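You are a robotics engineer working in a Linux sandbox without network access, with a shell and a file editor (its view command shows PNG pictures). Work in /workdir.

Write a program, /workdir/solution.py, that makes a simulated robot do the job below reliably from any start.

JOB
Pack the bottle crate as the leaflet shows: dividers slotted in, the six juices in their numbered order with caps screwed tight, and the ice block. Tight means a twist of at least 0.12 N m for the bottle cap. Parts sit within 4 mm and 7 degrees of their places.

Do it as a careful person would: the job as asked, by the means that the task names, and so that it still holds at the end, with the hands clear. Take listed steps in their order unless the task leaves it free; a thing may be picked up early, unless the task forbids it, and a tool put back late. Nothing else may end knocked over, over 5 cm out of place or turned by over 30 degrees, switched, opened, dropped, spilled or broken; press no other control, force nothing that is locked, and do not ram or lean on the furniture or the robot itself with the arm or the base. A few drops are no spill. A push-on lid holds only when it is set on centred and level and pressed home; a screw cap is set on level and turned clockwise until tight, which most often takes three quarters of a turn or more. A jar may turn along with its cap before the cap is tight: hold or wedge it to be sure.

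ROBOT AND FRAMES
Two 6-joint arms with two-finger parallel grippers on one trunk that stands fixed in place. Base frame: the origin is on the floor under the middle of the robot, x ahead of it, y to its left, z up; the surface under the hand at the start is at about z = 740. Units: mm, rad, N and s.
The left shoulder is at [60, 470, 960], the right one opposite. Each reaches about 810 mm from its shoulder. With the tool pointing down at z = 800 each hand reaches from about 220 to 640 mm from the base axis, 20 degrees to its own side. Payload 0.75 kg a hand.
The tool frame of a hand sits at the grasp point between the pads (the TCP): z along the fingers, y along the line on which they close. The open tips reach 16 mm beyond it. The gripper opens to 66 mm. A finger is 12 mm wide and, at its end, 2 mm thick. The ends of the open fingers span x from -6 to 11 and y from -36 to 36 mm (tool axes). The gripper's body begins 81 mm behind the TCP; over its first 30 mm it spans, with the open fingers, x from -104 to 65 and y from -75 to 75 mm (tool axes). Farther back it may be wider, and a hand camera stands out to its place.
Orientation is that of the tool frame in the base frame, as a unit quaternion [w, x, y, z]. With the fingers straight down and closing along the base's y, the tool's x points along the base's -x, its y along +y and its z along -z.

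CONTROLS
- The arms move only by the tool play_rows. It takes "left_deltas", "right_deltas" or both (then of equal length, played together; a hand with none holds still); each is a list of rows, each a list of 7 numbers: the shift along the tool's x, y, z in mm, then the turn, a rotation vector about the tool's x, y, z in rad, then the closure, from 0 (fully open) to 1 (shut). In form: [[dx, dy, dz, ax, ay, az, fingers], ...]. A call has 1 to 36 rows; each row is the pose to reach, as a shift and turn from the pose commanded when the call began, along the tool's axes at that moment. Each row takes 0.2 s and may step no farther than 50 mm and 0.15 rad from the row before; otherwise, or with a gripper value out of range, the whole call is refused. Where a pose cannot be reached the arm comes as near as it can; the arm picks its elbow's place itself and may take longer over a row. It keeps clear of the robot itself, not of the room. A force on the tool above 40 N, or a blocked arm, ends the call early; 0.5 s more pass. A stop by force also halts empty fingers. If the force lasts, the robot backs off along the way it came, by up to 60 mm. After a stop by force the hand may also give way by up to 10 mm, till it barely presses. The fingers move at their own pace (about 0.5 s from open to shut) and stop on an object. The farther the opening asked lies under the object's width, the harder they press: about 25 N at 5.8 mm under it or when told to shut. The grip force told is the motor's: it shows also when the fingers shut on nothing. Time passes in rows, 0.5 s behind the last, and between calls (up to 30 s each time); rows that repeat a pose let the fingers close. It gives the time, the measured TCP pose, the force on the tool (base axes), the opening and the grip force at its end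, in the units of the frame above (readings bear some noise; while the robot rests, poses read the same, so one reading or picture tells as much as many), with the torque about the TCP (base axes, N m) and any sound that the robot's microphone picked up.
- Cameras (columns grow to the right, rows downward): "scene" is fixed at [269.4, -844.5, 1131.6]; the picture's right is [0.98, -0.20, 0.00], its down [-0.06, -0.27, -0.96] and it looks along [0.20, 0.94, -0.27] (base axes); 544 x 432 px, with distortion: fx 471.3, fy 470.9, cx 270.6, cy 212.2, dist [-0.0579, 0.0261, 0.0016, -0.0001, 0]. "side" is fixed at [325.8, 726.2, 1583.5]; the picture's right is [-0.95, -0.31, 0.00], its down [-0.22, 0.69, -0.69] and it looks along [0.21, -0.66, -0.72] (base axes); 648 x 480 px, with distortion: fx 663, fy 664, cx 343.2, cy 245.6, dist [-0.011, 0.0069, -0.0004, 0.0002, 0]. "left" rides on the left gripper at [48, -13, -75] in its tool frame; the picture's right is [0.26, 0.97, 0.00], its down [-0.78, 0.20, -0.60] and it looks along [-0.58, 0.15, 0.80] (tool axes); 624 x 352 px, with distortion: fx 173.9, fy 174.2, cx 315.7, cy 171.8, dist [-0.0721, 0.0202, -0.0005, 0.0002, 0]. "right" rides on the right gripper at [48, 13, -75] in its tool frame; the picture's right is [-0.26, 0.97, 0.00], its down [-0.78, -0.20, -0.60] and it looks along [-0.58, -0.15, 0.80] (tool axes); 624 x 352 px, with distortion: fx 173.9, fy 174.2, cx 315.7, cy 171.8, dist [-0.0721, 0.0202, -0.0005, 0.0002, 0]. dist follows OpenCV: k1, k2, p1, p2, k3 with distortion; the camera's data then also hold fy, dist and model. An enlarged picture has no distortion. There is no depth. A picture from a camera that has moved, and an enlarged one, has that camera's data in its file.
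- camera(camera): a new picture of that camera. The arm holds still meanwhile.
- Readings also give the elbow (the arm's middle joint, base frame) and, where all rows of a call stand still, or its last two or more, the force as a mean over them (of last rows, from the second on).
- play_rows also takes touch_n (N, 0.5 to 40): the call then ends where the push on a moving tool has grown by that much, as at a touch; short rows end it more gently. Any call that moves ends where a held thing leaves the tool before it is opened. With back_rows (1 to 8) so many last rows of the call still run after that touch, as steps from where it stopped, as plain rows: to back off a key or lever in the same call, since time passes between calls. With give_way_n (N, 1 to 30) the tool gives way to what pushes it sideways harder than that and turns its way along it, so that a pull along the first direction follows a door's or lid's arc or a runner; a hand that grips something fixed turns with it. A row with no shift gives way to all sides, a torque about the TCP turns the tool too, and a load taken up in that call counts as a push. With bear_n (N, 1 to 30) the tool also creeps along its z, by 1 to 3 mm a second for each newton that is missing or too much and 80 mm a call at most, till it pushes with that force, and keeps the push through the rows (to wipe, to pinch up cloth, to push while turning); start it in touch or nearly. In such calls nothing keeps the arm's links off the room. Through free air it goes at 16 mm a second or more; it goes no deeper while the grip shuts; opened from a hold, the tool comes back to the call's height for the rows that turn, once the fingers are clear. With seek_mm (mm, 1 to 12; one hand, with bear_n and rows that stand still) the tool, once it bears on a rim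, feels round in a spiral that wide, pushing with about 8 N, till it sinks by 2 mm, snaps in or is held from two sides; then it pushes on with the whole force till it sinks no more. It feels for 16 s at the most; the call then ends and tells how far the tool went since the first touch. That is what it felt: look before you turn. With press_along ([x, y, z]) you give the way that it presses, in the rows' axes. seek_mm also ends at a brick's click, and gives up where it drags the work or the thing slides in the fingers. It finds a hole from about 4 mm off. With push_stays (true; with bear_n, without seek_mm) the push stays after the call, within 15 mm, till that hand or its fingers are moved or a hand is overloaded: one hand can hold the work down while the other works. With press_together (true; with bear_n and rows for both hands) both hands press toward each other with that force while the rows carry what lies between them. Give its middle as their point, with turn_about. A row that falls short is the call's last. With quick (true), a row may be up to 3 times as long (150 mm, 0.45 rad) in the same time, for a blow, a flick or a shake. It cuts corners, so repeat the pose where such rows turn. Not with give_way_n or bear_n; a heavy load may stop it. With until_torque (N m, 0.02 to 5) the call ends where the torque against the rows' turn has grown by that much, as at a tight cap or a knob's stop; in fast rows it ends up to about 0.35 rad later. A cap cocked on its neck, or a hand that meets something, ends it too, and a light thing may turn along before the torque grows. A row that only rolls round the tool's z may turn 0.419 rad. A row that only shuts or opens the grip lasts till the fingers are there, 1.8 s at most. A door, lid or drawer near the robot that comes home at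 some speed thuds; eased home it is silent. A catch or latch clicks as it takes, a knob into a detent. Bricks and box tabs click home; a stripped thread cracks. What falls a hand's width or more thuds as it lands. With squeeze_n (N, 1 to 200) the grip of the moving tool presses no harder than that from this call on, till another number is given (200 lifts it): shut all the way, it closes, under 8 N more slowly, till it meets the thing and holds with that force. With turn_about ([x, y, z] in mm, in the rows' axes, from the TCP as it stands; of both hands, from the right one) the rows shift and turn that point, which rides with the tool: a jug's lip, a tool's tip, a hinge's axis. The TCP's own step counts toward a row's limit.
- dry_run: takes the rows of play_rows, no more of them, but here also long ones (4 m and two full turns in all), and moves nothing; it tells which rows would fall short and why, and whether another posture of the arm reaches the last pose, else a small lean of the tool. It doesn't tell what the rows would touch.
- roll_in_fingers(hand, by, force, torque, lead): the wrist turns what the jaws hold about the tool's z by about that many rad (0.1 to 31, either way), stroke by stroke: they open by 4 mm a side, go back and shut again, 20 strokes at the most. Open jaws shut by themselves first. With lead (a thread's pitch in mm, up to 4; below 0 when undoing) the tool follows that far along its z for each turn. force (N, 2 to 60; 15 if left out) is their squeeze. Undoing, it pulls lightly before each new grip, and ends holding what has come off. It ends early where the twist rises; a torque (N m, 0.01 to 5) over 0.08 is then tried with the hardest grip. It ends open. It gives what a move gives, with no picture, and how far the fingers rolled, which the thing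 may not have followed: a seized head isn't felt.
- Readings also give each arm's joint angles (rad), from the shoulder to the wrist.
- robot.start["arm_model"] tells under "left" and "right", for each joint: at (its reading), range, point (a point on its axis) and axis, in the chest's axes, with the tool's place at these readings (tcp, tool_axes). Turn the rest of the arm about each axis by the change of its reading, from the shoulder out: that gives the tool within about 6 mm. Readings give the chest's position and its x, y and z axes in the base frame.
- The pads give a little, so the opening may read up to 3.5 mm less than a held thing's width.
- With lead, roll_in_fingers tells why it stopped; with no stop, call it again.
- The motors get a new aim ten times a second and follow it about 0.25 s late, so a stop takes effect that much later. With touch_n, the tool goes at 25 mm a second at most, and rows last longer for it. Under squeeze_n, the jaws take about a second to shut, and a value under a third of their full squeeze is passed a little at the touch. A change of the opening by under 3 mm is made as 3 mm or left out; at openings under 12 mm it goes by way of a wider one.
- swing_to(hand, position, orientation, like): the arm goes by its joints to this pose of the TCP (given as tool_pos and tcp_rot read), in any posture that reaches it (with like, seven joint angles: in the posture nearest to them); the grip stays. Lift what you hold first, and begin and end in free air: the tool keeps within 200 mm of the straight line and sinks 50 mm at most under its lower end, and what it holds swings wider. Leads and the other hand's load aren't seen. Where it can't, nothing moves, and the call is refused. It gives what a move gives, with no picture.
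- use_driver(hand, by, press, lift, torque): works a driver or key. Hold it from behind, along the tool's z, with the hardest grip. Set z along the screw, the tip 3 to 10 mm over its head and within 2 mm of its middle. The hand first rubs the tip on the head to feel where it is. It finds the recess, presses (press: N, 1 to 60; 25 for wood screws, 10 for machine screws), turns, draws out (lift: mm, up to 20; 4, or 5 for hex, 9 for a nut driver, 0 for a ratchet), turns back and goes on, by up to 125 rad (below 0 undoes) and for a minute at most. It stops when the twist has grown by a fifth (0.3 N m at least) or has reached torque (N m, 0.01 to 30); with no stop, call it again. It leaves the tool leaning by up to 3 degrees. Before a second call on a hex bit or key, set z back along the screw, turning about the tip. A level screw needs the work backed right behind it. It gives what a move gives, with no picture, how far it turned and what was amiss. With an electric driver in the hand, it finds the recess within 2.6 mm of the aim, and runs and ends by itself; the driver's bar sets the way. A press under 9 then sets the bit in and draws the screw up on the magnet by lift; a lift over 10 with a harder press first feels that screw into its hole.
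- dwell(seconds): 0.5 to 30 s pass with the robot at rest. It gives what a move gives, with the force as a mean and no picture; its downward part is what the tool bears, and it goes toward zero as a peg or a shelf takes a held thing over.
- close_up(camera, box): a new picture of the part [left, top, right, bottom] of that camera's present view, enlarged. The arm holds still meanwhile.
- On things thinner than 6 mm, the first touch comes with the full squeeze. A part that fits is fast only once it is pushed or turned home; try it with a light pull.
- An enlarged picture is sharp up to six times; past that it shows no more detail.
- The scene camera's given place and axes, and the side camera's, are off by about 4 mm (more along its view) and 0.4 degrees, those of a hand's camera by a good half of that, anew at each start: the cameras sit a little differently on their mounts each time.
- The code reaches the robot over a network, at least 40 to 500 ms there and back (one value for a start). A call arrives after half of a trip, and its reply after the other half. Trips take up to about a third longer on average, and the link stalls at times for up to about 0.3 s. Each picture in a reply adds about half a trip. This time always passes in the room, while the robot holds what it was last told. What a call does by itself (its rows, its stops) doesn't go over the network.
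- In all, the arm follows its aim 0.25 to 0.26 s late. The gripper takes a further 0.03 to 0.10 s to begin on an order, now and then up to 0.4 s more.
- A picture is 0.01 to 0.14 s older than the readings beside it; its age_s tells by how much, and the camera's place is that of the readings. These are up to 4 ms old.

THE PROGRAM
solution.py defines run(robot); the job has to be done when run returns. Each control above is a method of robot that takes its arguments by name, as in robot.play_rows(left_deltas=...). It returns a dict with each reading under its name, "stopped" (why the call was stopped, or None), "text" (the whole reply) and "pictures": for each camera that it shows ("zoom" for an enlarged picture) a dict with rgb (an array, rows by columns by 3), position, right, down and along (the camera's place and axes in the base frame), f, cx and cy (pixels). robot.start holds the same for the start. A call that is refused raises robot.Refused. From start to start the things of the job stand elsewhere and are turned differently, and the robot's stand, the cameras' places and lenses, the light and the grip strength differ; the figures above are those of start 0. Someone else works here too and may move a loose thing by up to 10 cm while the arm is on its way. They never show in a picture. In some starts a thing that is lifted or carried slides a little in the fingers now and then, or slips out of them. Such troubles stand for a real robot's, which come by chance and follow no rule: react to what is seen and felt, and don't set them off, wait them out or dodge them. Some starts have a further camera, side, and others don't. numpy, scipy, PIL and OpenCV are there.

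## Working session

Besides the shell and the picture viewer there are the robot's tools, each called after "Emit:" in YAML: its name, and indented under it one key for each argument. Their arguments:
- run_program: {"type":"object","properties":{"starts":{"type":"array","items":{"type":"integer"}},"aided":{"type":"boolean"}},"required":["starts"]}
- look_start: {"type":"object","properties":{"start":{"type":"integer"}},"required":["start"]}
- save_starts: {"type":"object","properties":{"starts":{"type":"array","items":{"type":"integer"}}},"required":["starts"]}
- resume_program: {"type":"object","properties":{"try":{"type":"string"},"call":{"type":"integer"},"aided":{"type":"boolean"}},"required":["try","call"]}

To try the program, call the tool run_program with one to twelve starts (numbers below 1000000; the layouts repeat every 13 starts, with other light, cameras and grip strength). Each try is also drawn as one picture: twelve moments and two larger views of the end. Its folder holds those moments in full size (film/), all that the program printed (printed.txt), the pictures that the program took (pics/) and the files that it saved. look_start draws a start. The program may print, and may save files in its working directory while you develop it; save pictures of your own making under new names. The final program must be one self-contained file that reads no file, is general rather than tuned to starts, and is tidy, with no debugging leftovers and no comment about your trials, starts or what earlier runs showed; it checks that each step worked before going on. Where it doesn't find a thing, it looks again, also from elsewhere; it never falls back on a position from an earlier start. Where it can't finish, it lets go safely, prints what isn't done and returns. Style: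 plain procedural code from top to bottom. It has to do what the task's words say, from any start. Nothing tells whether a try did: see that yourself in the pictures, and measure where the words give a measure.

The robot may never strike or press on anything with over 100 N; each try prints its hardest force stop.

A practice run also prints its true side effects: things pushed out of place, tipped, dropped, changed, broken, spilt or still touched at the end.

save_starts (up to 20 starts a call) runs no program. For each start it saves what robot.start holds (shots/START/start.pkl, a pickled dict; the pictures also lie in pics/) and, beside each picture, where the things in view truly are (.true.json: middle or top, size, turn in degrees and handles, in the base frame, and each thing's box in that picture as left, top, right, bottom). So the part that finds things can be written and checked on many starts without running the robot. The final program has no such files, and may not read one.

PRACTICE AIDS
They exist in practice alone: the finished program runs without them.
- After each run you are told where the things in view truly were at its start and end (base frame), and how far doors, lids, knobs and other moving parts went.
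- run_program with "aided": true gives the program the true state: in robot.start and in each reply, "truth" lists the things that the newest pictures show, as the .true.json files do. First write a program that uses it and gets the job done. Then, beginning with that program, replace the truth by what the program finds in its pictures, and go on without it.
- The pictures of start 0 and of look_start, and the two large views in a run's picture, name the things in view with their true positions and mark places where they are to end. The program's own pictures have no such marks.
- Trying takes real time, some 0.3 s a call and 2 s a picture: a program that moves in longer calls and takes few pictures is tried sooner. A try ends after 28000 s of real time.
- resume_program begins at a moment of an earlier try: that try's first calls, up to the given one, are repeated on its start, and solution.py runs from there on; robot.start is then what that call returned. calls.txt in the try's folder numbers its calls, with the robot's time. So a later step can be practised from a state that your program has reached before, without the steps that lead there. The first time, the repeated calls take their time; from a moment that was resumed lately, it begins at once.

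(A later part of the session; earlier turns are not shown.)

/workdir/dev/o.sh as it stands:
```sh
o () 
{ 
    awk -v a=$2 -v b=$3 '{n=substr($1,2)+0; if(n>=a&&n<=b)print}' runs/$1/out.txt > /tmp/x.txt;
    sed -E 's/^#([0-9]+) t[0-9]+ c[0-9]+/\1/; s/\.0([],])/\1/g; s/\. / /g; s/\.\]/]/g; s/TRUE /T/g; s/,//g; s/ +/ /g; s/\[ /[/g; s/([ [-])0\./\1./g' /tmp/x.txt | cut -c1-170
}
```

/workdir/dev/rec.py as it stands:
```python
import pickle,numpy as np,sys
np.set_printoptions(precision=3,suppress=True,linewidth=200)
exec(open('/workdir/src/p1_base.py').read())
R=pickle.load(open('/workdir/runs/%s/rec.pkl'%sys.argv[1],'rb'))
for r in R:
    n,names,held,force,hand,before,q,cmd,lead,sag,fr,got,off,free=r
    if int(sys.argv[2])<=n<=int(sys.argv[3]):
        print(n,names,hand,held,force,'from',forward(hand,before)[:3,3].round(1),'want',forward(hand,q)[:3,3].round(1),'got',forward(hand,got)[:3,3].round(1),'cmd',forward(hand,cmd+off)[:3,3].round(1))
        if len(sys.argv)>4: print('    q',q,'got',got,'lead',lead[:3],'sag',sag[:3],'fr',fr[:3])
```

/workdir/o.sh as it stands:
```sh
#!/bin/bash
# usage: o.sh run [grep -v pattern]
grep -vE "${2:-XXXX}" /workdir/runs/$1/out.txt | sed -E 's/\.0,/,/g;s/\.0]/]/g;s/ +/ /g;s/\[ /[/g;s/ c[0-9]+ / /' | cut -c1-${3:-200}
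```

```bash
cd /workdir; cat src/p4_arm.py src/p5_plan.py
```

```text
# ---------------------------------------------------------------- moving the arms
# The motors' readings differ from the true joint angles by an "offset" per joint. The joints
# also sag and stick, so every command is set ahead of the wanted angles by that much.

MOUNT = {"left": pose(rot([-0.5436, -0.4197, 1.2653]), [47.46, -12.39, -74.52]),
         "right": pose(rot([-0.4477, -0.5841, 1.7595]), [47.29, 12.31, -75.47])}
MASS = {"bottle": 0.22, "ice": 0.17, "long": 0.02, "short": 0.02, "cap": 0.0}
STALL_LOAD = 12.0

link = {}
arms = {}
world = {}


def connect(robot):
    link.update(robot=robot, now=robot.start, lenses=robot.start["pictures"], clutter=None)
    world.clear()
    for hand in SIDE:
        aim = pose(Rotation.from_quat(np.roll(robot.start[hand + "_tcp_rot"], -1)).as_matrix(), robot.start[hand + "_tool_pos"])
        arms[hand] = dict(offset=np.zeros(6), mount=MOUNT[hand], aim=aim, aim_known=False, closure=0.0, held=None, grip=None,
                          evidence=np.tile([[10.0, 0, 10], [0, 10, 10]], (6, 1, 1)))


def call(control, **arguments):
    try:
        link["now"] = getattr(link["robot"], control)(**arguments)
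    except link["robot"].Refused as refusal:
        raise Trouble(f"{control} was refused: {refusal}") from None
    return link["now"]


def width(hand):
    return link["now"][hand + "_width"]


def joints(hand):
    """True joint angles: the readings, sharpened by the finer reading of the tool's place, and their offsets."""
    q = np.delete(np.array(link["now"][hand + "_joint angles"], float), 2)
    p = forward(hand, q)[:3, 3]
    J = np.array([(forward(hand, q + d)[:3, 3] - p) / 1e-4 for d in 1e-4 * np.eye(6)]).T
    return q + J.T @ np.linalg.solve(J @ J.T + 1e4 * np.eye(3), link["now"][hand + "_tool_pos"] - p) + arms[hand]["offset"]


def tool(hand):
    return forward(hand, joints(hand))


def joint_loads(hand, q, name):
    """The torques (N m) of the weights about the shoulder and the elbow, with this thing or none in the hand."""
    T, elbow, wrist = chain(hand, q)
    out = np.append((wrist - SHOULDER[hand])[:2], 0)
    weights = ((0.88, elbow), (0.4, wrist), (0.9, wrist + 70 * T[:3, 2]), (MASS[world[name]["kind"]] if name else 0.0, T[:3, 3]))
    return [9.81e-3 * sum(m * (p - o) @ out / norm(out) for m, p in weights) for o in (SHOULDER[hand], elbow)]


def too_heavy(hand, T, name):
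    return joint_loads(hand, inverse(hand, T, np.inf), name)[0] > STALL_LOAD - 0.9


def usual_sag_and_friction(hand, q):
    """By how much each joint hangs under its load, and by how much it trails either way."""
    shoulder_load, elbow_load = joint_loads(hand, q, arms[hand]["held"])
    return np.array([[0, 2.55 * shoulder_load, 2.1 * elbow_load, 0, 1.5, 0],
                     [1.5, 1.5 * shoulder_load, 1.6 * max(elbow_load, 1.0), 3, 3, 2.5]]) / 1000


def sag_and_friction(hand, q):
    evidence = arms[hand]["evidence"]
    return usual_sag_and_friction(hand, q) * np.linalg.solve(evidence[..., :2], evidence[..., 2:])[..., 0].T


def learn(hand, command, way):
    """Note where the joints came to rest after going that way, to scale their sag and friction by it."""
    q = joints(hand)
    sag, friction = usual_sag_and_friction(hand, q)
    row = np.c_[sag, -way * friction, q - arms[hand]["offset"] - command] * np.abs(way)[:, None] / 0.003
    arms[hand]["evidence"] += row[:, :2, None] * row[:, None]


def play(hand, aims, **options):
    """Send commanded poses as rows; tells why the arm was stopped, or None."""
    arm, poses = arms[hand], []
    for aim in aims:
        last = poses[-1] if poses else arm["aim"]
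        only_rolls = np.allclose(aim[:3, 2:], last[:3, 2:], 0, 1e-7)
        n = int(max(norm(aim[:3, 3] - last[:3, 3]) / 48, angle_between(aim, last) / (0.4 if only_rolls else 0.122))) + 1
        poses += [between(last, aim, (i + 1) / n) for i in range(n)]
    while poses:
        first = arm["aim"]
        count = next((i for i, T in enumerate(poses) if i == 36 or angle_between(first, T) > 2.7), len(poses))
        part, poses = poses[:count], poses[count:]
        steps = [inv(first) @ T for T in part]
        rows = [[*map(float, D[:3, 3]), *map(float, rotvec(D)), arm["closure"]] for D in steps]
        stopped = call("play_rows", **{hand + "_deltas": rows}, **options)["stopped"]
        arm["aim"] = part[-1]
        if stopped:
            arm.update(aim=forward(hand, joints(hand) - arm["offset"]), aim_known=False)
            return stopped
    return None


def in_short_steps(hand, q, path):
    """The same path with steps that the elbow and the shoulder, which rises slowly under load, keep up with."""
    for goal in path:
        spare = np.clip((STALL_LOAD - joint_loads(hand, q, arms[hand]["held"])[0]) / 2.2, 0.3, 1) if goal[1] < q[1] else 1
        yield from np.linspace(q, goal, int(np.abs((goal - q)[1:3] / (0.075 * spare, 0.14)).max()) + 2)[1:]
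        q = goal


def follow(hand, path, free=True):
    """Lead the arm through these true joint angles, through free air or against something."""
    arm, q, aims = arms[hand], joints(hand), []
    sag, friction = sag_and_friction(hand, q)
    aimed = inverse(hand, arm["aim"], np.inf)
    pull = np.zeros(6) if aimed is None else aimed + arm["offset"] - q + sag
    lead = np.clip(pull / friction, -1, 1)
    unexplained = (pull - lead * friction) * ((path[-1] - q) * lead > 0) * (free and len(path) == 1)
    way = np.zeros(6)
    for goal in in_short_steps(hand, q, path):
        lead, way, q = np.clip(lead + (goal - q) / 0.0015, -1, 1), np.clip(way + (goal - q) / 0.008, -1, 1), goal
        sag, friction = sag_and_friction(hand, q)
        command = q - arm["offset"] - sag + lead * friction + unexplained
        command[2] = max(command[2], BEND + 0.1)
        aims.append(forward(hand, command))
    before = joints(hand)  #DBG
    stopped = play(hand, aims)
    record(hand, before, q, command, lead, sag, friction, joints(hand), arm["offset"], free)  #DBG
    if free and not stopped and np.abs(joints(hand) - q).max() < 0.025:
        learn(hand, command, np.trunc(way))
    return stopped


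def fix_aim(hand):
    """After a stop the commanded pose is only guessed; a swing on the spot makes it known again."""
    arm, q = arms[hand], joints(hand)
    if not arm["aim_known"]:
        q = q - arm["offset"] - sag_and_friction(hand, q)[0]
        aim = forward(hand, q)
        call("swing_to", hand=hand, position=aim[:3, 3].tolist(), like=np.insert(q, 2, 0).tolist(),
             orientation=np.roll(Rotation.from_matrix(aim[:3, :3]).as_quat(), 1).tolist())
        arm.update(aim=aim, aim_known=True)


def slide(hand, goal, step=25.0, free=True):
    """Move the tool on a straight line."""
    start = tool(hand)
    n = int(max(norm(goal[:3, 3] - start[:3, 3]) / step, angle_between(start, goal) / 0.09)) + 1
    path = [inverse(hand, between(start, goal, (i + 1) / n), REACH + 5) for i in range(n)]
    if any(q is None for q in path):
        raise Trouble(f"the {hand} arm does not reach")
    return follow(hand, path, free)


def settle(hand, goal, within=0.8, tries=3):
    for _ in range(tries):
        if norm(tool(hand)[:3, 3] - goal[:3, 3]) > within or angle_between(tool(hand), goal) > 0.008:
            slide(hand, goal)


def set_fingers(hand, opening, **options):
    arms[hand]["closure"] = float(np.clip(1 - opening / OPENING, 0, 1))
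    play(hand, [arms[hand]["aim"]], **options)
    return width(hand)


# ---------------------------------------------------------------- taking pictures

def camera_pose(hand, q):
    return forward(hand, q) @ arms[hand]["mount"]


def hand_blocks(hand, eye_pose):
    return inv(eye_pose) @ tool(hand), np.vstack([finger_blocks(width(hand)), HAND_BODY])


def zoom(hand, box):
    """An undistorted view of that part of a hand camera's picture."""
    picture = link["robot"].close_up(camera=hand, box=[int(v) for v in box])["pictures"]["zoom"]
    u, _, vt = np.linalg.svd(np.array([picture["right"], picture["down"], picture["along"]], float).T)
    read = inverse(hand, pose(u @ vt, picture["position"]) @ inv(MOUNT[hand]), np.inf)
    T = camera_pose(hand, read + arms[hand]["offset"])
    return dict(rgb=picture["rgb"], f=picture["f"], c=np.array([picture["cx"], picture["cy"]]), T=T, believed=T, hand=hand, read=read,
                slack=CALIBRATED, hands=[(inv(arms[hand]["mount"]), finger_blocks(width(hand))), hand_blocks(OTHER[hand], T)])


def zoom_on(hand, points, margin=12.0):
    """A view that holds these points, with a margin in mm round them."""
    lens = link["lenses"][hand]
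    size = np.array(lens["rgb"].shape[1::-1])
    Y = apply(inv(camera_pose(hand, joints(hand))), points)
    Y[:, 2] = np.maximum(Y[:, 2], 40)
    x = np.clip(Y[:, :2] / Y[:, 2:], -1.6, 1.6)
    r2 = (x * x).sum(1, keepdims=True)
    u = x * (1 + lens["dist"][0] * r2 + lens["dist"][1] * r2 * r2) * lens["f"] + (lens["cx"], lens["cy"])
    pad = margin * lens["f"] / Y[:, 2:]
    low, high = (u - pad).min(0), (u + pad).max(0)
    half = size / 2 * np.clip(((high - low) / size).max(), 1 / 6, 0.7)
    middle = np.clip((low + high) / 2, half, size - half)
    return zoom(hand, [*(middle - half), *(middle + half)])


def corners(thing):
    low, high = SOLIDS[thing["kind"]][:, 0].min(0), SOLIDS[thing["kind"]][:, 1].max(0)
    return apply(thing["T"], [(x, y, z) for x in (low[0], high[0]) for y in (low[1], high[1]) for z in (low[2], high[2])])


def looking_at(hand, point, heading, lean, distance, roll=0.0):
    """The tool pose that has the point in the part of the picture that the fingers leave free."""
    T = tool_at((0, 0, 0), heading, lean) @ upright(0, 0, 0, roll)
    return shift(*(np.asarray(point) - apply(T @ arms[hand]["mount"], distance * np.array([0, -0.45, 0.89])))) @ T


# ---------------------------------------------------------------- keeping clear
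# Hands and carried things are sets of balls (x, y, z, radius); what they must not touch
# is a set of blocks whose upright edges are rounded.

CARRY = 55.0
LEAFLET_FOOT, LEAFLET_SLOPE = 700.0, 0.7
ROUNDED = {kind: (blocks, np.zeros(len(blocks))) for kind, blocks in SOLIDS.items()}
ROUNDED["bottle"] = np.array([centred(14, 14, 0, 94), centred(5, 5, 94, 103), centred(0, 0, 103, 128)]), np.array([10, 15, 14])
ROUNDED["cap"] = np.array([centred(0, 0, 0, 16)]), np.array([CAP_RADIUS])
ROUNDED["ice"] = np.array([centred(46, 7, 0, 88)]), np.array([4])
BODY_BALLS = np.array([(x, y, -88, 17) for x in (-10, 10) for y in range(-60, 61, 20)]
                      + [(x, y, -116, 25) for x in (-40, -65, -90) for y in (-4, 4)]
                      + [(x, y, -83, 17) for x in (30, 52) for y in (-13, 13)]
                      + [(0, 0, z, 36) for z in (-120, -150, -175, -200)], float)


def finger_balls(opening):
    balls = []
    for h in (0, 4, 8, 13, 18, 24, 31, 38, 46, 55, 65, 78):
        inner, outer, n = 0.08 * h, min(2 + 0.467 * h, 28), 3 + int(h > 12) * 2
        for y, half in ((inner, min(5.4 + 0.32 * h, 28)), (outer, min(5.4 + 0.19 * h, 20))):
            balls += [(FINGER_X + x, s * (opening / 2 + y), TIP - h, 0) for x in np.linspace(-half, half, n) for s in (-1, 1)]
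    return np.array(balls)


def thing_balls(kind):
    if kind in ("bottle", "cap"):
        half, radius, levels = (24, BODY_CORNER, (0, 23, 46, 69, 92)) if kind == "bottle" else (CAP_RADIUS, CAP_RADIUS, (0, 16))
        points = np.vstack([outline(half, radius, z, 7.0) for z in levels])
    else:
        points = np.vstack(box_edges(SOLIDS[kind][:, 0].min(0), SOLIDS[kind][:, 1].max(0), 8.0, -4.0 * (kind == "crate")))
    return np.c_[points[:, :3], np.zeros(len(points))]


THING_BALLS = {kind: thing_balls(kind) for kind in SOLIDS}


def moved_balls(T, balls):
    return np.c_[apply(T, balls[:, :3]), balls[:, 3]]


def arm_balls(hand, q, fingers=None):
    """Balls for the forearm and the hand's body, followed by those given in the tool's frame."""
    T, elbow, wrist = chain(hand, q)
    forearm = np.c_[wrist + np.linspace(0.12, 1, 8)[:, None] * (elbow - wrist), np.full(8, 38)]
    return np.vstack([forearm, moved_balls(T, BODY_BALLS if fingers is None else np.vstack([BODY_BALLS, fingers]))])


def gap_to_things(balls, things, far=40.0):
    """The least distance between the balls and the things, at most far."""
    for thing in things:
        blocks, radius = ROUNDED[thing["kind"]]
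        P = apply(inv(thing["T"]), balls[:, :3])
        outside = np.maximum(blocks[:, 0].min(0) - P, P - blocks[:, 1].max(0)).max(1)
        near = outside - balls[:, 3] - radius.max() < far
        if near.any():
            d = np.maximum(np.maximum(blocks[:, 0] - P[near, None], P[near, None] - blocks[:, 1]), 0)
            d = np.hypot(np.maximum(np.hypot(d[..., 0], d[..., 1]) - radius, 0), d[..., 2])
            far = min(far, float((d.min(1) - balls[near, 3]).min()))
    return far


def gap_to_room(balls):
    """The least distance to the robot's platform and, for all but the fingers, to the table and the leaflet."""
    x, _, z, r = balls.T
    platform = np.hypot(np.maximum(x - PLATFORM[0], 0), np.maximum(z - PLATFORM[1], 0))
    leaflet = (LEAFLET_FOOT + LEAFLET_SLOPE * (z - TABLE) - x) / math.hypot(1, LEAFLET_SLOPE)
    return float((np.where(r > 0, np.minimum(platform, np.minimum(z - TABLE, leaflet)), platform) - r).min())


def gap_to_clutter(balls):
    """The least level distance between low balls and what stands on the table without being part of the job."""
    low = balls[balls[:, 2] - balls[:, 3] < TABLE + 75]
    if not len(low) or not link["clutter"]:
        return 120.0
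    return min(120.0, float((link["clutter"].query(low[:, :2], distance_upper_bound=160)[0] - low[:, 3]).min()))


def gap_between_arms(balls, other_balls):
    return float((cdist(balls[:, :3], other_balls[:, :3]) - balls[:, 3:] - other_balls[:, 3]).min())


def coarse_arm(hand, q):
    fingers = np.array([(FINGER_X, y, z, r) for z, r in ((0, 18), (-28, 24), (-55, 30)) for y in (-36, 0, 36)], float)
    return arm_balls(hand, q, fingers)


def others_than(*names):
    return [thing for name, thing in world.items() if name not in names and all(arm["held"] != name for arm in arms.values())]


def clearance(hand, q, fingers, things):
    balls = arm_balls(hand, q, fingers)
    return min(gap_to_things(balls, things), gap_to_room(balls))


# ---------------------------------------------------------------- finding a way

def wrist_of(T):
    return T[:3, 3] - WRIST * T[:3, 2]


def swung(A, B, f, turn):
    """A pose between A and B: the wrist goes straight while the tool turns by so much about the vertical."""
    R = rot_z(f * turn) @ A[:3, :3] @ rot(f * rotvec(A[:3, :3].T @ rot_z(-turn) @ B[:3, :3]))
    return pose(R, (1 - f) * wrist_of(A) + f * wrist_of(B) + WRIST * R[:, 2])


def within_reach(hand, T):
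    """T drawn level toward the shoulder as far as the arm needs."""
    d = wrist_of(T) - SHOULDER[hand]
    out = math.sqrt(max((REACH - 3) ** 2 - d[2] ** 2, 0))
    return shift(*d[:2] * min(0.0, out / math.hypot(d[0], d[1]) - 1), 0) @ T


def joint_path(hand, q, legs, step=30.0):
    """Joint angles along legs (from, to, turn), close enough for rows; None if the arm can't follow them."""
    path = []
    for A, B, turn in legs:
        size = max(norm(B[:3, 3] - A[:3, 3]) / step, (abs(turn) + angle_between(pose(rot_z(turn)) @ A, B)) / 0.1)
        n = int(size + 0.95)
        for i in range(n):
            q, last = inverse(hand, within_reach(hand, swung(A, B, (i + 1) / n, turn))), q
            if q is None or np.abs(q - last).max() > 0.5:
                return None
            path.append(q)
    return path


def ways(hand, start, goal, lowest):
    """Ways from start to goal that cross the table at this height or above, the short and low ones first."""
    turn = yaw_of(goal @ inv(start))
    inward = np.array([300.0, 230.0 * SIDE[hand], 0])
    for detour in (None, 0.5, 1.0):
        for level in [lowest] + [z for z in (870, 910, 950, 990, 1030, 1080) if z > lowest + 10]:
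            A, B = (shift(0, 0, max(level - T[2, 3], 0)) @ T for T in (start, goal))
            for way_round in (turn, turn - math.copysign(2 * PI, turn)):
                middle = [(A, B, way_round)]
                if detour:
                    M = swung(A, B, 0.5, way_round)
                    M = shift(*detour * (inward - M[:3, 3] * (1, 1, 0))) @ M
                    middle = [(A, M, way_round / 2), (M, B, way_round / 2)]
                yield [(start, A, 0.0)] + middle + [(B, goal, 0.0)]


def find_way(hand, q, goal, fingers, things):
    """Joint angles of a way on which the hand keeps its distance from the things, or None."""
    q_goal = inverse(hand, goal)
    if q_goal is None:
        return None
    ends = [(forward(hand, end)[:3, 3], min(0.6 * clearance(hand, end, fingers, things), 12.0)) for end in (q, q_goal)]
    start = forward(hand, q)
    hanging = max(-(fingers[:, :3] @ T[2, :3]).min() for T in (start, goal))
    for legs in ways(hand, start, goal, TABLE + CARRY + hanging if norm(goal[:3, 3] - start[:3, 3]) > 50 else 0.0):
        path = joint_path(hand, q, legs)
        if path is None:
            continue
        for step in [f * a + (1 - f) * b for a, b in zip([q] + path, path) for f in (0.5, 0)]:
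            balls, place = arm_balls(hand, step, fingers), forward(hand, step)[:3, 3]
            needed = min(20.0, *(gap + 0.1 * max(norm(place - end) - 80, 0) for end, gap in ends))
            if min(gap_to_things(balls, things), gap_to_room(balls), gap_to_clutter(balls) + 60 * (needed < 20)) < needed:
                break
        else:
            return path
    return None


def loaded_fingers(opening, kind=None, grip=None):
    fingers = finger_balls(opening)
    return fingers if kind is None else np.vstack([fingers, moved_balls(inv(grip), THING_BALLS[kind])])


def resting_pose(hand):
    return tool_at((290, 400 * SIDE[hand], 1040), -0.25 * SIDE[hand])


def make_room(hand, path):
    """Send the other arm to rest if it is near these joint angles."""
    other = coarse_arm(OTHER[hand], joints(OTHER[hand]))
    if any(gap_between_arms(coarse_arm(hand, q), other) < 35 for q in path):
        if norm(tool(OTHER[hand])[:3, 3] - resting_pose(OTHER[hand])[:3, 3]) > 30:
            travel(OTHER[hand], resting_pose(OTHER[hand]), polite=False)


def travel(hand, goal, polite=True):
    """Go to the goal through free air."""
    fix_aim(hand)
    arm = arms[hand]
    fingers = loaded_fingers(width(hand), world[arm["held"]]["kind"], arm["grip"]) if arm["held"] else finger_balls(width(hand))
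    path = find_way(hand, joints(hand), goal, fingers, others_than())
    if path is None:
        raise Trouble(f"the {hand} arm finds no free way")
    if polite:
        make_room(hand, path)
    stopped = follow(hand, path) if path else None
    if stopped or norm(tool(hand)[:3, 3] - goal[:3, 3]) > 20:
        raise Trouble(f"the {hand} arm was held up on its way: {stopped}")
```

```bash
cd /workdir; . dev/o.sh; o 043_start46 845 890
```

```text
853 tight 8.40 [0 .06 .05 .04 .06 .04 .05 .06 .05 .1 .17 .22 .24 .36] z 883.15 [2.1 1.4 .1]
855 straighten [-.05 -.05]
861 capped bottle 5 2 114.45 .87 .79 T[335 16 869] y89.0 t0 err [-4 .4 1.1] 2.1 T[335 16 810] y-2.0 t0 err [-3.2 .6 1.7] 3.4 T[308 0 773] y-89.0 t0 err [-4 -.4 .7] .0
861 CHECKPOINT cap 1
861 plan ice left lean 45.00 cost 3.47 drop .00 <290.0 -200.0 740.0 y124.2 t0.0> [] draw [-9.6 2.8 0 ]
863 refind ice left <672.1 262.7 738.0 y78.5 t0.3> .96 141 moved [-2.4 -1.8 -2 ] T[675 262 784] y79.0 t0 err [-2.9 .9 -2 ] -.5
867 at grip ice [-.3 -.5 .3] [-.1 0 .1]
868 shut ice 21.60 32.70
869 drawn [-.5 -.2 16.5] [12.2 -.9 -5.1]
874 held ice [.75] 1 in hand [-14.8 -.1 -10 ] [-.1 .9 .1] T[290 -197 799] y126.0 t1 err [-2.5 -3.4 22.6] -2.0
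876 set down ice <293.3 -209.8 763.4 y124.1 t2.6>
878 plan ice right lean .00 cost 1.00 drop 18.00 <305.4 -85.5 747.1 y-179.0 t0.3> [] draw [0 0 0]
879 SETBACK Trouble('the left arm was held up on its way: None') ['pack2354' 'take_for_crate2348' 'pick1704' 'approach1675' 'travel932' 'make_room920' 'travel935']
879 CHECKPOINT setback
882 SETBACK Trouble('the left arm was held up on its way: None') ['look_again1492' 'survey_views1140' 'travel935']
882 CHECKPOINT setback
887 SETBACK Trouble('the left arm was held up on its way: None') ['look_again1492' 'survey_views1140' 'travel935']
887 CHECKPOINT setback
890 SETBACK Trouble('the left arm was held up on its way: None') ['look_again1492' 'survey_views1140' 'travel935']
890 CHECKPOINT setback
```

```bash
cd /workdir; python3 dev/rec.py 043_start46 866 892; sed -n 866,892p runs/043_start46/calls.txt | cut -c1-260; ls runs/043_start46 | grep -E "o[0-9]+_8[6-9]"
```

```text
866 ['slide', 'settle', 'approach'] left None [12.3, -0.6, -3.1] from [675.4 287.6 818.4] want [674.8 287.2 821.1] got [674.1 286.9 819.8] cmd [680.1 286.3 850. ]
867 ['slide', 'settle', 'approach'] left None [0.5, -0.2, -1.6] from [674.1 286.9 819.8] want [674.8 287.2 821.1] got [674.4 286.7 821.2] cmd [681.2 286.6 844.8]
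869 ['slide', 'carry', 'pick'] left ice [12.2, -0.9, -5.1] from [675.6 286.9 824.9] want [666.  289.7 838.9] got [665.7 289.4 837.7] cmd [672.4 289.7 869.8]
870 ['slide', 'carry', 'pick'] left ice [0.8, 0.0, -5.0] from [665.7 289.4 837.7] want [665.7 289.4 867.7] got [666.1 291.1 866.9] cmd [673.  290.2 903.8]
871 ['travel', 'make_room', 'travel'] right None [3.6, 1.2, 1.2] from [334.1  17.5 934.7] want [ 290. -400. 1040.] got [ 289.4 -398.  1039.8] cmd [ 288.8 -400.  1043.2]
873 ['travel', 'set_down', 'set_aside'] left ice [0.6, -1.8, -0.4] from [667.1 290.9 870.6] want [ 276.2 -179.9  848.2] got [ 273.8 -177.7  844. ] cmd [ 275.7 -181.7  853.5]
875 ['slide', 'carry', 'set_down'] left ice [0.2, 0.5, 9.7] from [ 273.8 -177.7  844. ] want [ 274.5 -177.3  813.6] got [ 275.8 -181.9  827.9] cmd [ 273.9 -179.4  818.9]
876 ['slide', 'carry', 'set_down'] left ice [-3.2, 7.8, 17.3] from [ 275.8 -181.9  827.9] want [ 274.5 -177.3  803.6] got [ 276.8 -184.3  827.7] cmd [ 274.7 -179.   808.5]
878 ['slide', 'let_go', 'set_down'] left None [1.6, -6.9, -3.2] from [ 277.3 -184.   827.8] want [ 258.7 -155.9  857.6] got [ 258.3 -153.2  859.5] cmd [ 258.5 -160.5  885.1]
879 ['travel', 'make_room', 'travel'] left None [0.3, -1.5, -2.8] from [ 258.3 -153.2  859.5] want [ 290.  400. 1040.] got [ 279.9  411.8 1002.5] cmd [ 292.   398.7 1048.1]
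882 ['travel', 'survey_views', 'look_again'] left None [-2.9, 5.3, -1.9] from [ 280.4  411.6 1004.1] want [ 336.5   89.  1059.9] got [ 328.8  106.7 1044.2] cmd [ 337.7   87.8 1066.9]
885 ['travel', 'survey_views', 'look_again'] left None [-4.6, 5.0, -3.5] from [ 329.4  105.9 1044.3] want [ 336.5   89.  1059.9] got [ 330.5   95.7 1055.7] cmd [ 339.2   77.2 1078. ]
887 ['travel', 'survey_views', 'look_again'] left None [4.7, -3.0, 0.7] from [ 330.5   95.7 1055.7] want [ 466.6  159.3 1018.4] got [ 460.2  174.8 1003.5] cmd [ 465.6  159.9 1034.4]
890 ['travel', 'survey_views', 'look_again'] left None [-3.2, 4.5, -3.5] from [ 460.2  174.7 1003.6] want [ 336.5   89.  1059.9] got [ 327.4  105.2 1042.1] cmd [ 336.2   86.7 1066.9]
866 1519.1 s play_rows
867 1520.1 s play_rows
868 1521.5 s play_rows
869 1522.8 s play_rows
870 1524.4 s play_rows
871 1530.5 s play_rows
872 1538.5 s play_rows
873 1539.5 s play_rows
874 1539.8 s close_up
875 1541.7 s play_rows
876 1544.0 s play_rows
877 1546.1 s play_rows
878 1547.9 s play_rows
879 1555.2 s play_rows
880 1556.4 s play_rows
881 1557.4 s play_rows
882 1561.7 s play_rows
883 1562.7 s play_rows
884 1563.7 s play_rows
885 1564.9 s play_rows
886 1565.1 s close_up
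887 1567.7 s play_rows
888 1568.7 s play_rows
889 1569.7 s play_rows
890 1571.9 s play_rows
891 1572.9 s play_rows
892 1573.9 s play_rows
o004_86_refindcap5.jpg
o117_861_fitbottle5.jpg
o118_863_refindice.jpg
```

```bash
cd /workdir; ls runs/043_start46 | grep -v "^o" | head -50; ls runs/043_start46/film; ls runs/043_start46/pics | tail -22
```

```text
calls.txt
film
film.png
k_44_survey.pkl
pics
printed.txt
rec.pkl
solution.py
state_175.pkl
state_200.pkl
state_224.pkl
state_265.pkl
state_305.pkl
state_351.pkl
state_403.pkl
state_44.pkl
state_468.pkl
state_500.pkl
state_550.pkl
state_604.pkl
state_676.pkl
state_734.pkl
state_790.pkl
state_861.pkl
state_879.pkl
state_882.pkl
state_887.pkl
state_890.pkl
state_895.pkl
state_898.pkl
state_903.pkl
state_906.pkl
state_911.pkl
state_914.pkl
state_919.pkl
state_922.pkl
00_0s.png
01_37s.png
02_92s.png
03_168s.png
04_246s.png
05_384s.png
06_542s.png
07_834s.png
08_986s.png
09_1155s.png
10_1424s.png
11_1620s.png
888_zoom.json
888_zoom.png
889_zoom.json
889_zoom.png
919_zoom.json
919_zoom.png
920_zoom.json
920_zoom.png
922_zoom.json
922_zoom.png
933_zoom.json
933_zoom.png
945_zoom.json
945_zoom.png
953_zoom.json
953_zoom.png
962_zoom.json
962_zoom.png
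970_zoom.json
970_zoom.png
978_zoom.json
978_zoom.png
```

View /workdir/runs/043_start46/film.png

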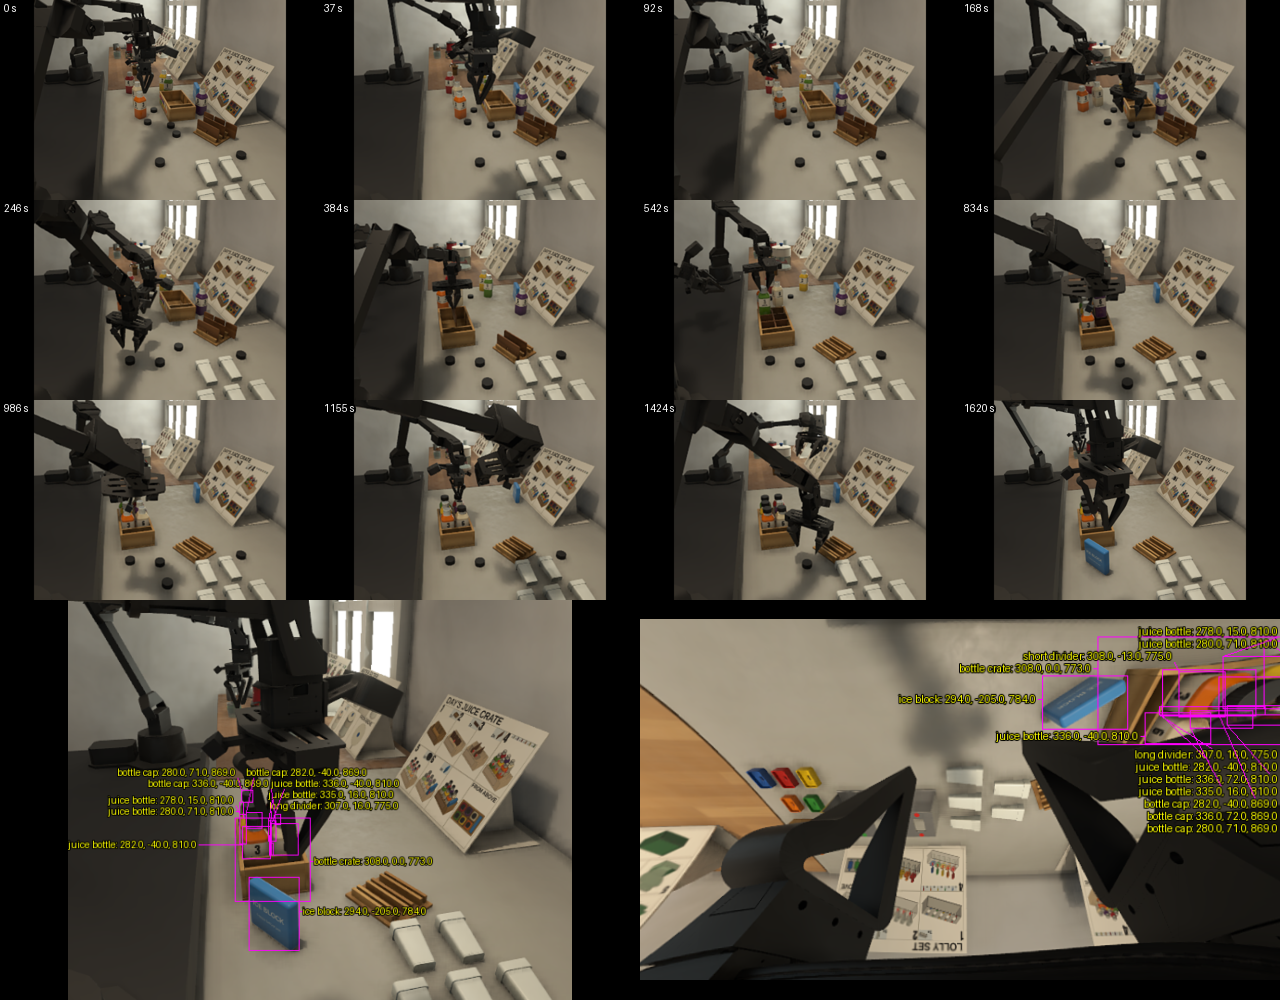

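```bash
cd /workdir; cat runs/043_start46/printed.txt | tail -30 | cut -c1-300; ls runs/043_start46/o* | tail; cat dev/harness.py | head -120
```

```text
Setback: the left arm was held up on its way: None.
Setback: the left arm was held up on its way: None.
Setback: the left arm was held up on its way: None.
Setback: the left arm was held up on its way: None.
Setback: the left arm was held up on its way: None.
Setback: the left arm was held up on its way: None.
Setback: the left arm was held up on its way: None.
Setback: the left arm was held up on its way: None.
Setback: the left arm was held up on its way: None.
Setback: the left arm was held up on its way: None.
Setback: the left arm was held up on its way: None.
Setback: the left arm was held up on its way: None.
The left hand stays where it is: the left arm was held up on its way: None.
Not done: the ice is not in the crate; the rack is not back in its place.
runs/043_start46/o110_762_fitcap2.jpg
runs/043_start46/o111_790_fitbottle3.jpg
runs/043_start46/o112_792_refindcap1.jpg
runs/043_start46/o113_806_refindcap1.jpg
runs/043_start46/o114_816_fitcap1.jpg
runs/043_start46/o115_821_fitcap1.jpg
runs/043_start46/o116_831_fitcap1.jpg
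runs/043_start46/o117_861_fitbottle5.jpg
runs/043_start46/o118_863_refindice.jpg
runs/043_start46/out.txt


# ================= development harness
import pickle as _pk, time as _tm, traceback as _tb, os as _os, json as _js
np.set_printoptions(precision=1, suppress=True, linewidth=200)
_out = open('out.txt', 'w')
_S = dict(n=0, truth=None, pics=0)
def _fmt(a):
    if isinstance(a, float): return '%.2f' % a
    if isinstance(a, np.ndarray) and a.shape == (4, 4): return '<%.1f %.1f %.1f y%.1f t%.1f>' % (*a[:3, 3], yaw_of(a) / DEG, min(tilt_of(a), PI - tilt_of(a)) / DEG)
    return str(a)
def trace(*a):
    print('#%d t%.0f c%.0f' % (_S['n'], link.get('now', {}).get('t', 0), _tm.process_time()), *[_fmt(x) for x in a], file=_out, flush=True)
class _Proxy:
    def __init__(s, r): s._r = r; s.start = r.start; s.Refused = r.Refused
    def __getattr__(s, k):
        f = getattr(s._r, k)
        def g(**kw):
            _S['n'] += 1
            r = f(**kw)
            if r.get('truth'): _S['truth'] = r['truth']
            if r.get('stopped'): trace('STOPPED', k, r['stopped'])
            for key in r:
                if 'sound' in key: trace('SOUND', r[key])
            return r
        return g
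def checkpoint(tag):
    _pk.dump(dict(arms=arms, world=world, link={k: v for k, v in link.items() if k not in ('robot', 'now', 'views', 'lenses')}), open('state_%d.pkl' % _S['n'], 'wb'))
    trace('CHECKPOINT', tag)
def restore(robot, path):
    d = _pk.load(open(path, 'rb')); arms.update(d['arms']); [a.setdefault('evidence', np.tile([[10.0, 0, 10], [0, 10, 10]], (6, 1, 1))) for a in arms.values()]; world.clear(); world.update(d['world']); link.update(d['link']); link.update(robot=robot, now=robot.start); link['clutter'] = None if isinstance(link['clutter'], np.ndarray) else link['clutter']
    _S['n'] = int(path.split('_')[-1][:-4])
    link['lenses'] = _pk.load(open('/workdir/shots/%d/start.pkl' % (int(path.split('_start')[1].split('/')[0]) % 20), 'rb'))['pictures']
def draw(view, things, others=()):
    img = (255 * (view['rgb'] / 255.) ** 0.7).astype(np.uint8)
    oo = [t for t in things if t['kind'] in SOLIDS] + [o for o in others if all(o.get('name') != t.get('name') for t in things)]
    for t in things:
        e = seen_edges(view, t, oo)
        if len(e):
            for x, y in project_edges(view, t['T'], e)[2].round().astype(int): img[y, x] = (0, 255, 0) if t['kind'] in ('crate', 'rack', 'cap') else (255, 0, 255)
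    return img
def show(tag, views, things, others=()):
    _S['pics'] += 1
    ims = [draw(v, things, others) for v in views]; h = max(i.shape[0] for i in ims)
    cv2.imwrite('o%03d_%d_%s.jpg' % (_S['pics'], _S['n'], tag.replace(' ', '')), np.hstack([np.pad(i, ((0, h - i.shape[0]), (0, 0), (0, 0))) for i in ims])[..., ::-1], [1, 92])
def keep(tag, obj):
    def slim(o):
        if isinstance(o, dict): return {k: slim(v) for k, v in o.items() if k not in ('gradients', 'colours') and not isinstance(k, tuple)}
        if isinstance(o, (list, tuple)): return type(o)(slim(v) for v in o)
        return o
    _pk.dump(slim(obj), open('k_%d_%s.pkl' % (_S['n'], tag.replace(' ', '')), 'wb'))
_KIND = {'bottle crate': 'crate', 'long divider': 'long', 'short divider': 'short', 'ice block': 'ice', 'juice bottle': 'bottle', 'bottle cap': 'cap'}
def truth_error(thing):
    L = _S['truth'] or []
    L = [t for t in (L['things'] if isinstance(L, dict) else L) if _KIND.get(t['name']) == thing['kind']]
    if not L: return ''
    c = apply(thing['T'], (0, 0, HEIGHT[thing['kind']] / 2)); t = min(L, key=lambda t: norm(c - t['centre']))
    return 'TRUE %s y%s t%s err %s %.1f' % (t['centre'], t['yaw'], t['tilt'], c - t['centre'], wrap(yaw_of(thing['T']) / DEG - t['yaw'], 90 if thing['kind'] == 'bottle' else 180))
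_REC = []
def record(*a):
    import sys
    _REC.append((_S['n'], [sys._getframe(k).f_code.co_name for k in (2, 3, 4)], arms[a[0]]['held'], link['now'][a[0] + '_contact_force']) + a)
_run = run
def run(robot):
    robot = _Proxy(robot); _S['truth'] = robot.start.get('truth')
    try:
        dev_run(robot)
    except Exception:
        trace('EXC', _tb.format_exc()); print('EXC', _tb.format_exc()[-300:])
    trace('END'); _pk.dump(_REC, open('rec.pkl', 'wb'))
def dev_run(robot): _run(robot)
START=int(_os.getcwd().split('_start')[1])
def resume(robot, run, call): restore(robot, '/workdir/runs/%s_start%d/state_%d.pkl' % (run, START, call))
```

```bash
cd /workdir; cat dev/lib.py; cat dev/w1.py | head -40; cat dev/rec.py; grep -n "PLATFORM\|^WRIST\|^REACH\|^SHOULDER\|^TIP\|^PAD\|FINGER_X =" src/p1_base.py src/p2_shapes.py
```

```text
import glob,pickle,sys,json,time
sys.path.append('/workdir')
from mont import mont
for f in sorted(glob.glob('/workdir/src/p*.py')): exec(compile(open(f).read(),f,'exec'))
record=truth_error=trace=show=keep=checkpoint=lambda *a:None
np.set_printoptions(precision=2,suppress=True,linewidth=170)
def oldview(l):
    p=l['pic'];U,_,V=np.linalg.svd(np.array([p['right'],p['down'],p['along']],float).T);T=pose(U@V,p['position'])
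    v=dict(rgb=p['rgb'],f=p['f'],c=np.array([p['cx'],p['cy']]),T=T,told=T,hand=l['cam'],hands=[],slack=FIXED)
    if l['cam'] in SIDE:
        h=l['cam'];M=MOUNT0[h];v['q']=inverse(h,T@inv(M),700);v['width']=l['r'][h+'_width'];v['hands']=[(inv(M),finger_blocks(v['width']))]
    return v
MOUNT0={'left':pose(rot([-0.5436,-0.4197,1.2653]),[47.46,-12.39,-74.52]),'right':pose(rot([-0.4477,-0.5841,1.7595]),[47.29,12.31,-75.47])}
def draw(view,things,others=(),s=1,gamma=1):
    img=view['rgb'] if gamma==1 else (255*(view['rgb']/255.)**gamma).astype(np.uint8)
    img=cv2.resize(img,None,fx=s,fy=s,interpolation=cv2.INTER_CUBIC) if s!=1 else img.copy()
    oo=[t for t in things if t['kind'] in SOLIDS]+[o for o in others if all(o.get('name')!=t.get('name') for t in things)]
    for t in things:
        e=seen_edges(view,t,oo)
        if len(e):
            u=project_edges(view,t['T'],e)[2]
            for x,y in ((u+.5)*s-.5).round().astype(int): img[y,x]=(0,255,0) if t['kind']!='bottle' else (0,255,255)
    return img
from truth import truth
KIND={'bottle crate':'crate','long divider':'long','short divider':'short','ice block':'ice','juice bottle':'bottle','bottle cap':'cap'}
def true_things(n):
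    return [dict(name='t%d'%i,kind=KIND[t['name']],T=upright(t['centre'][0],t['centre'][1],t['foot_top_z'][0],t['yaw']*DEG),slack=STANDING) for i,t in enumerate(truth(n%13))]

def load_survey(n):
    L=pickle.load(open(f'/workdir/runs/008_start{n}/log.pkl','rb'))
    for h in SIDE: arms[h]=dict(offset=np.zeros(6),mount=MOUNT[h],held=None)
    V=[]
    for l in L:
        if l['cam'] in SIDE:
            v=oldview(l);v['read']=inverse(v['hand'],v['T']@inv(MOUNT[v['hand']]),np.inf);v['slack']=CALIBRATED
            if l['tag']=='survey': V.append(v)
            elif v['width']>60:
                globals()['zoom']=lambda h,b:v
                assert measure_mount(v['hand'])
    for v in V: refresh(v);v['hands']=[(inv(arms[v['hand']]['mount']),finger_blocks(66))]
    return V
STARTS=(7,8,9,10,11,12,14,15,16,17,18,19)

def load_state(path):
    d=pickle.load(open('/workdir/runs/'+path,'rb')); arms.update(d['arms']); world.clear(); world.update(d['world']); link.update(d['link'])
def trace(*a): print(*[('<%.0f %.0f %.0f y%.0f>'%(*x[:3,3],yaw_of(x)/DEG) if isinstance(x,np.ndarray) and x.shape==(4,4) else '%.2f'%x if isinstance(x,float) else x) for x in a])
exec(open('/workdir/dev/mock.py').read().split("if __name__")[0])
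def at(run,state,call,name):
    load_state(f'{run}/state_{state}.pkl')
    R=pickle.load(open(f'/workdir/runs/{run}/rec.pkl','rb'))
    M.update(q={},w={h:66 for h in SIDE},log=[],rows=0,picks=[],watch=[])
    for r in R:
        if r[0]<=call: M['q'][r[4]]=r[11]; 
    return R
if __name__=='__main__':
    at('041_start24',105,115,'short b')
    world['short b'].pop('base'); T=world['crate']['T']@raised(SEATS['short'][0],68)
    arms['right'].update(held='short b',grip=inv(T)@tool('right')); M['w']['right']=3
    trace=_t
    for t in world.values(): trace(t['name'],t['T'])
    trace(tool('right'),tool('left'))
    hand='left'
    points = apply(held_things()[0]["T"], THING_BALLS['short'][::3, :3])
    busy = coarse_arm(OTHER[hand], joints(OTHER[hand]))
    busy = np.vstack([busy, busy - (0, 0, 70, 0), np.append(apply(tool(OTHER[hand]), (0, 0, -115)), 125)])
    oc = apply(world["crate"]["T"], SHARP_EDGES["crate"][::6, :3])
    middle = (2 * points.mean(0) + world["crate"]["T"][:3, 3]) / 3
    for T,q in view_poses(hand, middle, (290, 350, 410), (1.05, 0.85,0.6,0.35)):
        trace(T,lean_of(T),camera_pose(hand,q)[:3,3].round(),sight_of(hand,q,points),sight_of(hand,q,oc),gap_between_arms(coarse_arm(hand, q), busy))
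    print(gap_between_arms(coarse_arm(hand,joints(hand)),busy))
    for T,q in view_poses(hand, middle, (290, 350, 410), (1.05,)):
        path=find_way(hand, joints(hand), T, finger_balls(OPENING), in_the_way(None))
        trace(T, path and [int(gap_between_arms(coarse_arm(hand, q), busy)) for q in path])
    print(watch(hand,points))
import pickle,numpy as np,sys
np.set_printoptions(precision=3,suppress=True,linewidth=200)
exec(open('/workdir/src/p1_base.py').read())
R=pickle.load(open('/workdir/runs/%s/rec.pkl'%sys.argv[1],'rb'))
for r in R:
    n,names,held,force,hand,before,q,cmd,lead,sag,fr,got,off,free=r
    if int(sys.argv[2])<=n<=int(sys.argv[3]):
        print(n,names,hand,held,force,'from',forward(hand,before)[:3,3].round(1),'want',forward(hand,q)[:3,3].round(1),'got',forward(hand,got)[:3,3].round(1),'cmd',forward(hand,cmd+off)[:3,3].round(1))
        if len(sys.argv)>4: print('    q',q,'got',got,'lead',lead[:3],'sag',sag[:3],'fr',fr[:3])
src/p1_base.py:122:SHOULDER = {hand: np.array([60.0, 470.0 * s, 960.0]) for hand, s in SIDE.items()}
src/p1_base.py:126:REACH = 599.0
src/p1_base.py:128:TIP, PAD = 16.0, 10.0
src/p2_shapes.py:6:PLATFORM = (185.0, 838.0)
src/p2_shapes.py:44:FINGER_X = 3.0
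src/p2_shapes.py:143:SHOULDER_RING, NECK_TOP = outline(23.4, BODY_CORNER, 90.0), outline(12.9, 12.9, 127.8, 1.5)
```

```bash
cd /workdir; cat src/p1_base.py
```

```text
"""Pack the juice crate: dividers, bottles, caps and ice block, in the leaflet's order.

Lengths are in mm, angles in rad, poses are 4 x 4 matrices in the base frame.
"""
import contextlib
import heapq
import itertools
import math

import cv2
import numpy as np
from scipy.spatial import cKDTree
from scipy.spatial.distance import cdist
from scipy.spatial.transform import Rotation

cv2.setNumThreads(1)


class Trouble(Exception):
    """A step did not work out."""


class NoRoom(Trouble):
    """No way was found to do a step; the hands are empty."""


# ---------------------------------------------------------------- geometry

PI = math.pi
DEG = PI / 180


def rot_y(a):
    c, s = math.cos(a), math.sin(a)
    return np.array([[c, 0, s], [0, 1, 0], [-s, 0, c]])


def rot_z(a):
    c, s = math.cos(a), math.sin(a)
    return np.array([[c, -s, 0], [s, c, 0], [0, 0, 1]])


def rot(vector):
    return cv2.Rodrigues(np.asarray(vector, float))[0]


def rotvec(R):
    v = np.array([R[2, 1] - R[1, 2], R[0, 2] - R[2, 0], R[1, 0] - R[0, 1]]) / 2
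    s, c = math.sqrt(v @ v), (R[0, 0] + R[1, 1] + R[2, 2] - 1) / 2
    if c < -0.9:
        return Rotation.from_matrix(R[:3, :3]).as_rotvec()
    return v if s < 1e-9 else v * (math.atan2(s, c) / s)


def pose(R=None, p=(0, 0, 0)):
    T = np.eye(4)
    T[:3, 3] = p
    if R is not None:
        T[:3, :3] = R
    return T


def shift(x, y, z):
    return pose(None, (x, y, z))


def upright(x, y, z, yaw=0.0):
    return pose(rot_z(yaw), (x, y, z))


def inv(T):
    return pose(T[:3, :3].T, -T[:3, :3].T @ T[:3, 3])


def apply(T, P):
    return np.dot(P, T[:3, :3].T) + T[:3, 3]


def nudge(T, step, pivot):
    """T turned by step[3:] about the pivot and shifted by step[:3]."""
    R = rot(step[3:])
    return pose(R, pivot + step[:3] - R @ pivot) @ T


def between(A, B, f):
    return pose(A[:3, :3] @ rot(f * rotvec(A[:3, :3].T @ B[:3, :3])), A[:3, 3] + f * (B[:3, 3] - A[:3, 3]))


def norm(v):
    return math.sqrt(np.dot(v, v))


def cross(a, b):
    return a[..., [1, 2, 0]] * b[..., [2, 0, 1]] - a[..., [2, 0, 1]] * b[..., [1, 2, 0]]


def wrap(a, period=2 * PI):
    return (a + period / 2) % period - period / 2


def yaw_of(T):
    return math.atan2(T[1, 0] - T[0, 1], T[0, 0] + T[1, 1])


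def tilt_of(T):
    return math.acos(max(-1.0, min(1.0, T[2, 2])))


def angle_between(A, B):
    return norm(rotvec(A[:3, :3].T @ B[:3, :3]))


def tool_at(p, heading=0.0, lean=0.0):
    """A tool that points down and leans its fingers toward the heading, its camera behind them."""
    return pose(rot_z(heading) @ rot_y(PI - lean), p)


# ---------------------------------------------------------------- the arms' kinematics

SIDE = {"left": 1.0, "right": -1.0}
OTHER = {"left": "right", "right": "left"}
SHOULDER = {hand: np.array([60.0, 470.0 * s, 960.0]) for hand, s in SIDE.items()}
UPPER, BEND, FORE, WRIST = 305.85, 0.19595, 300.0, 199.7
Q_LOW = np.array([-2.9, -1.7, 0.1, -2.6, 0.25, -2.9])
Q_HIGH = np.array([2.9, 1.19, 3.0, 2.6, 2.12, 2.9])
REACH = 599.0
OPENING = 66.0
TIP, PAD = 16.0, 10.0


def chain(hand, q):
    """Tool pose, elbow and wrist at the six joint angles."""
    s = -SIDE[hand]
    waist = rot_z(s * q[0])
    elbow = SHOULDER[hand] + waist @ rot_y(q[1] + BEND)[:, 2] * UPPER
    fore = waist @ rot_y(q[1] + q[2])
    wrist = elbow + fore[:, 2] * FORE
    R = fore @ rot_z(s * q[3]) @ rot_y(q[4]) @ rot_z(s * q[5])
    return pose(R, wrist + R[:, 2] * WRIST), elbow, wrist


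def forward(hand, q):
    return chain(hand, q)[0]


def inverse(hand, T, reach=REACH):
    """Joint angles for a tool pose, with the wrist bent downward; None if there are none."""
    s = -SIDE[hand]
    d = T[:3, 3] - T[:3, 2] * WRIST - SHOULDER[hand]
    out = math.hypot(d[0], d[1])
    span = math.hypot(out, d[2])
    if span > reach or (out < 140 and reach <= REACH):
        return None
    heading = math.atan2(d[1], d[0])
    bend = math.acos(min(1.0, (span ** 2 - UPPER ** 2 - FORE ** 2) / (2 * UPPER * FORE)))
    upper = math.atan2(out, d[2]) - math.atan2(FORE * math.sin(bend), UPPER + FORE * math.cos(bend))
    M = (rot_z(heading) @ rot_y(upper + bend)).T @ T[:3, :3]
    q = np.array([s * heading, upper - BEND, bend + BEND, s * math.atan2(M[1, 2], M[0, 2]),
                  math.acos(max(-1.0, min(1.0, M[2, 2]))), s * math.atan2(M[2, 1], -M[2, 0])])
    return q if reach > REACH or ((q > Q_LOW).all() and (q < Q_HIGH).all()) else None
```

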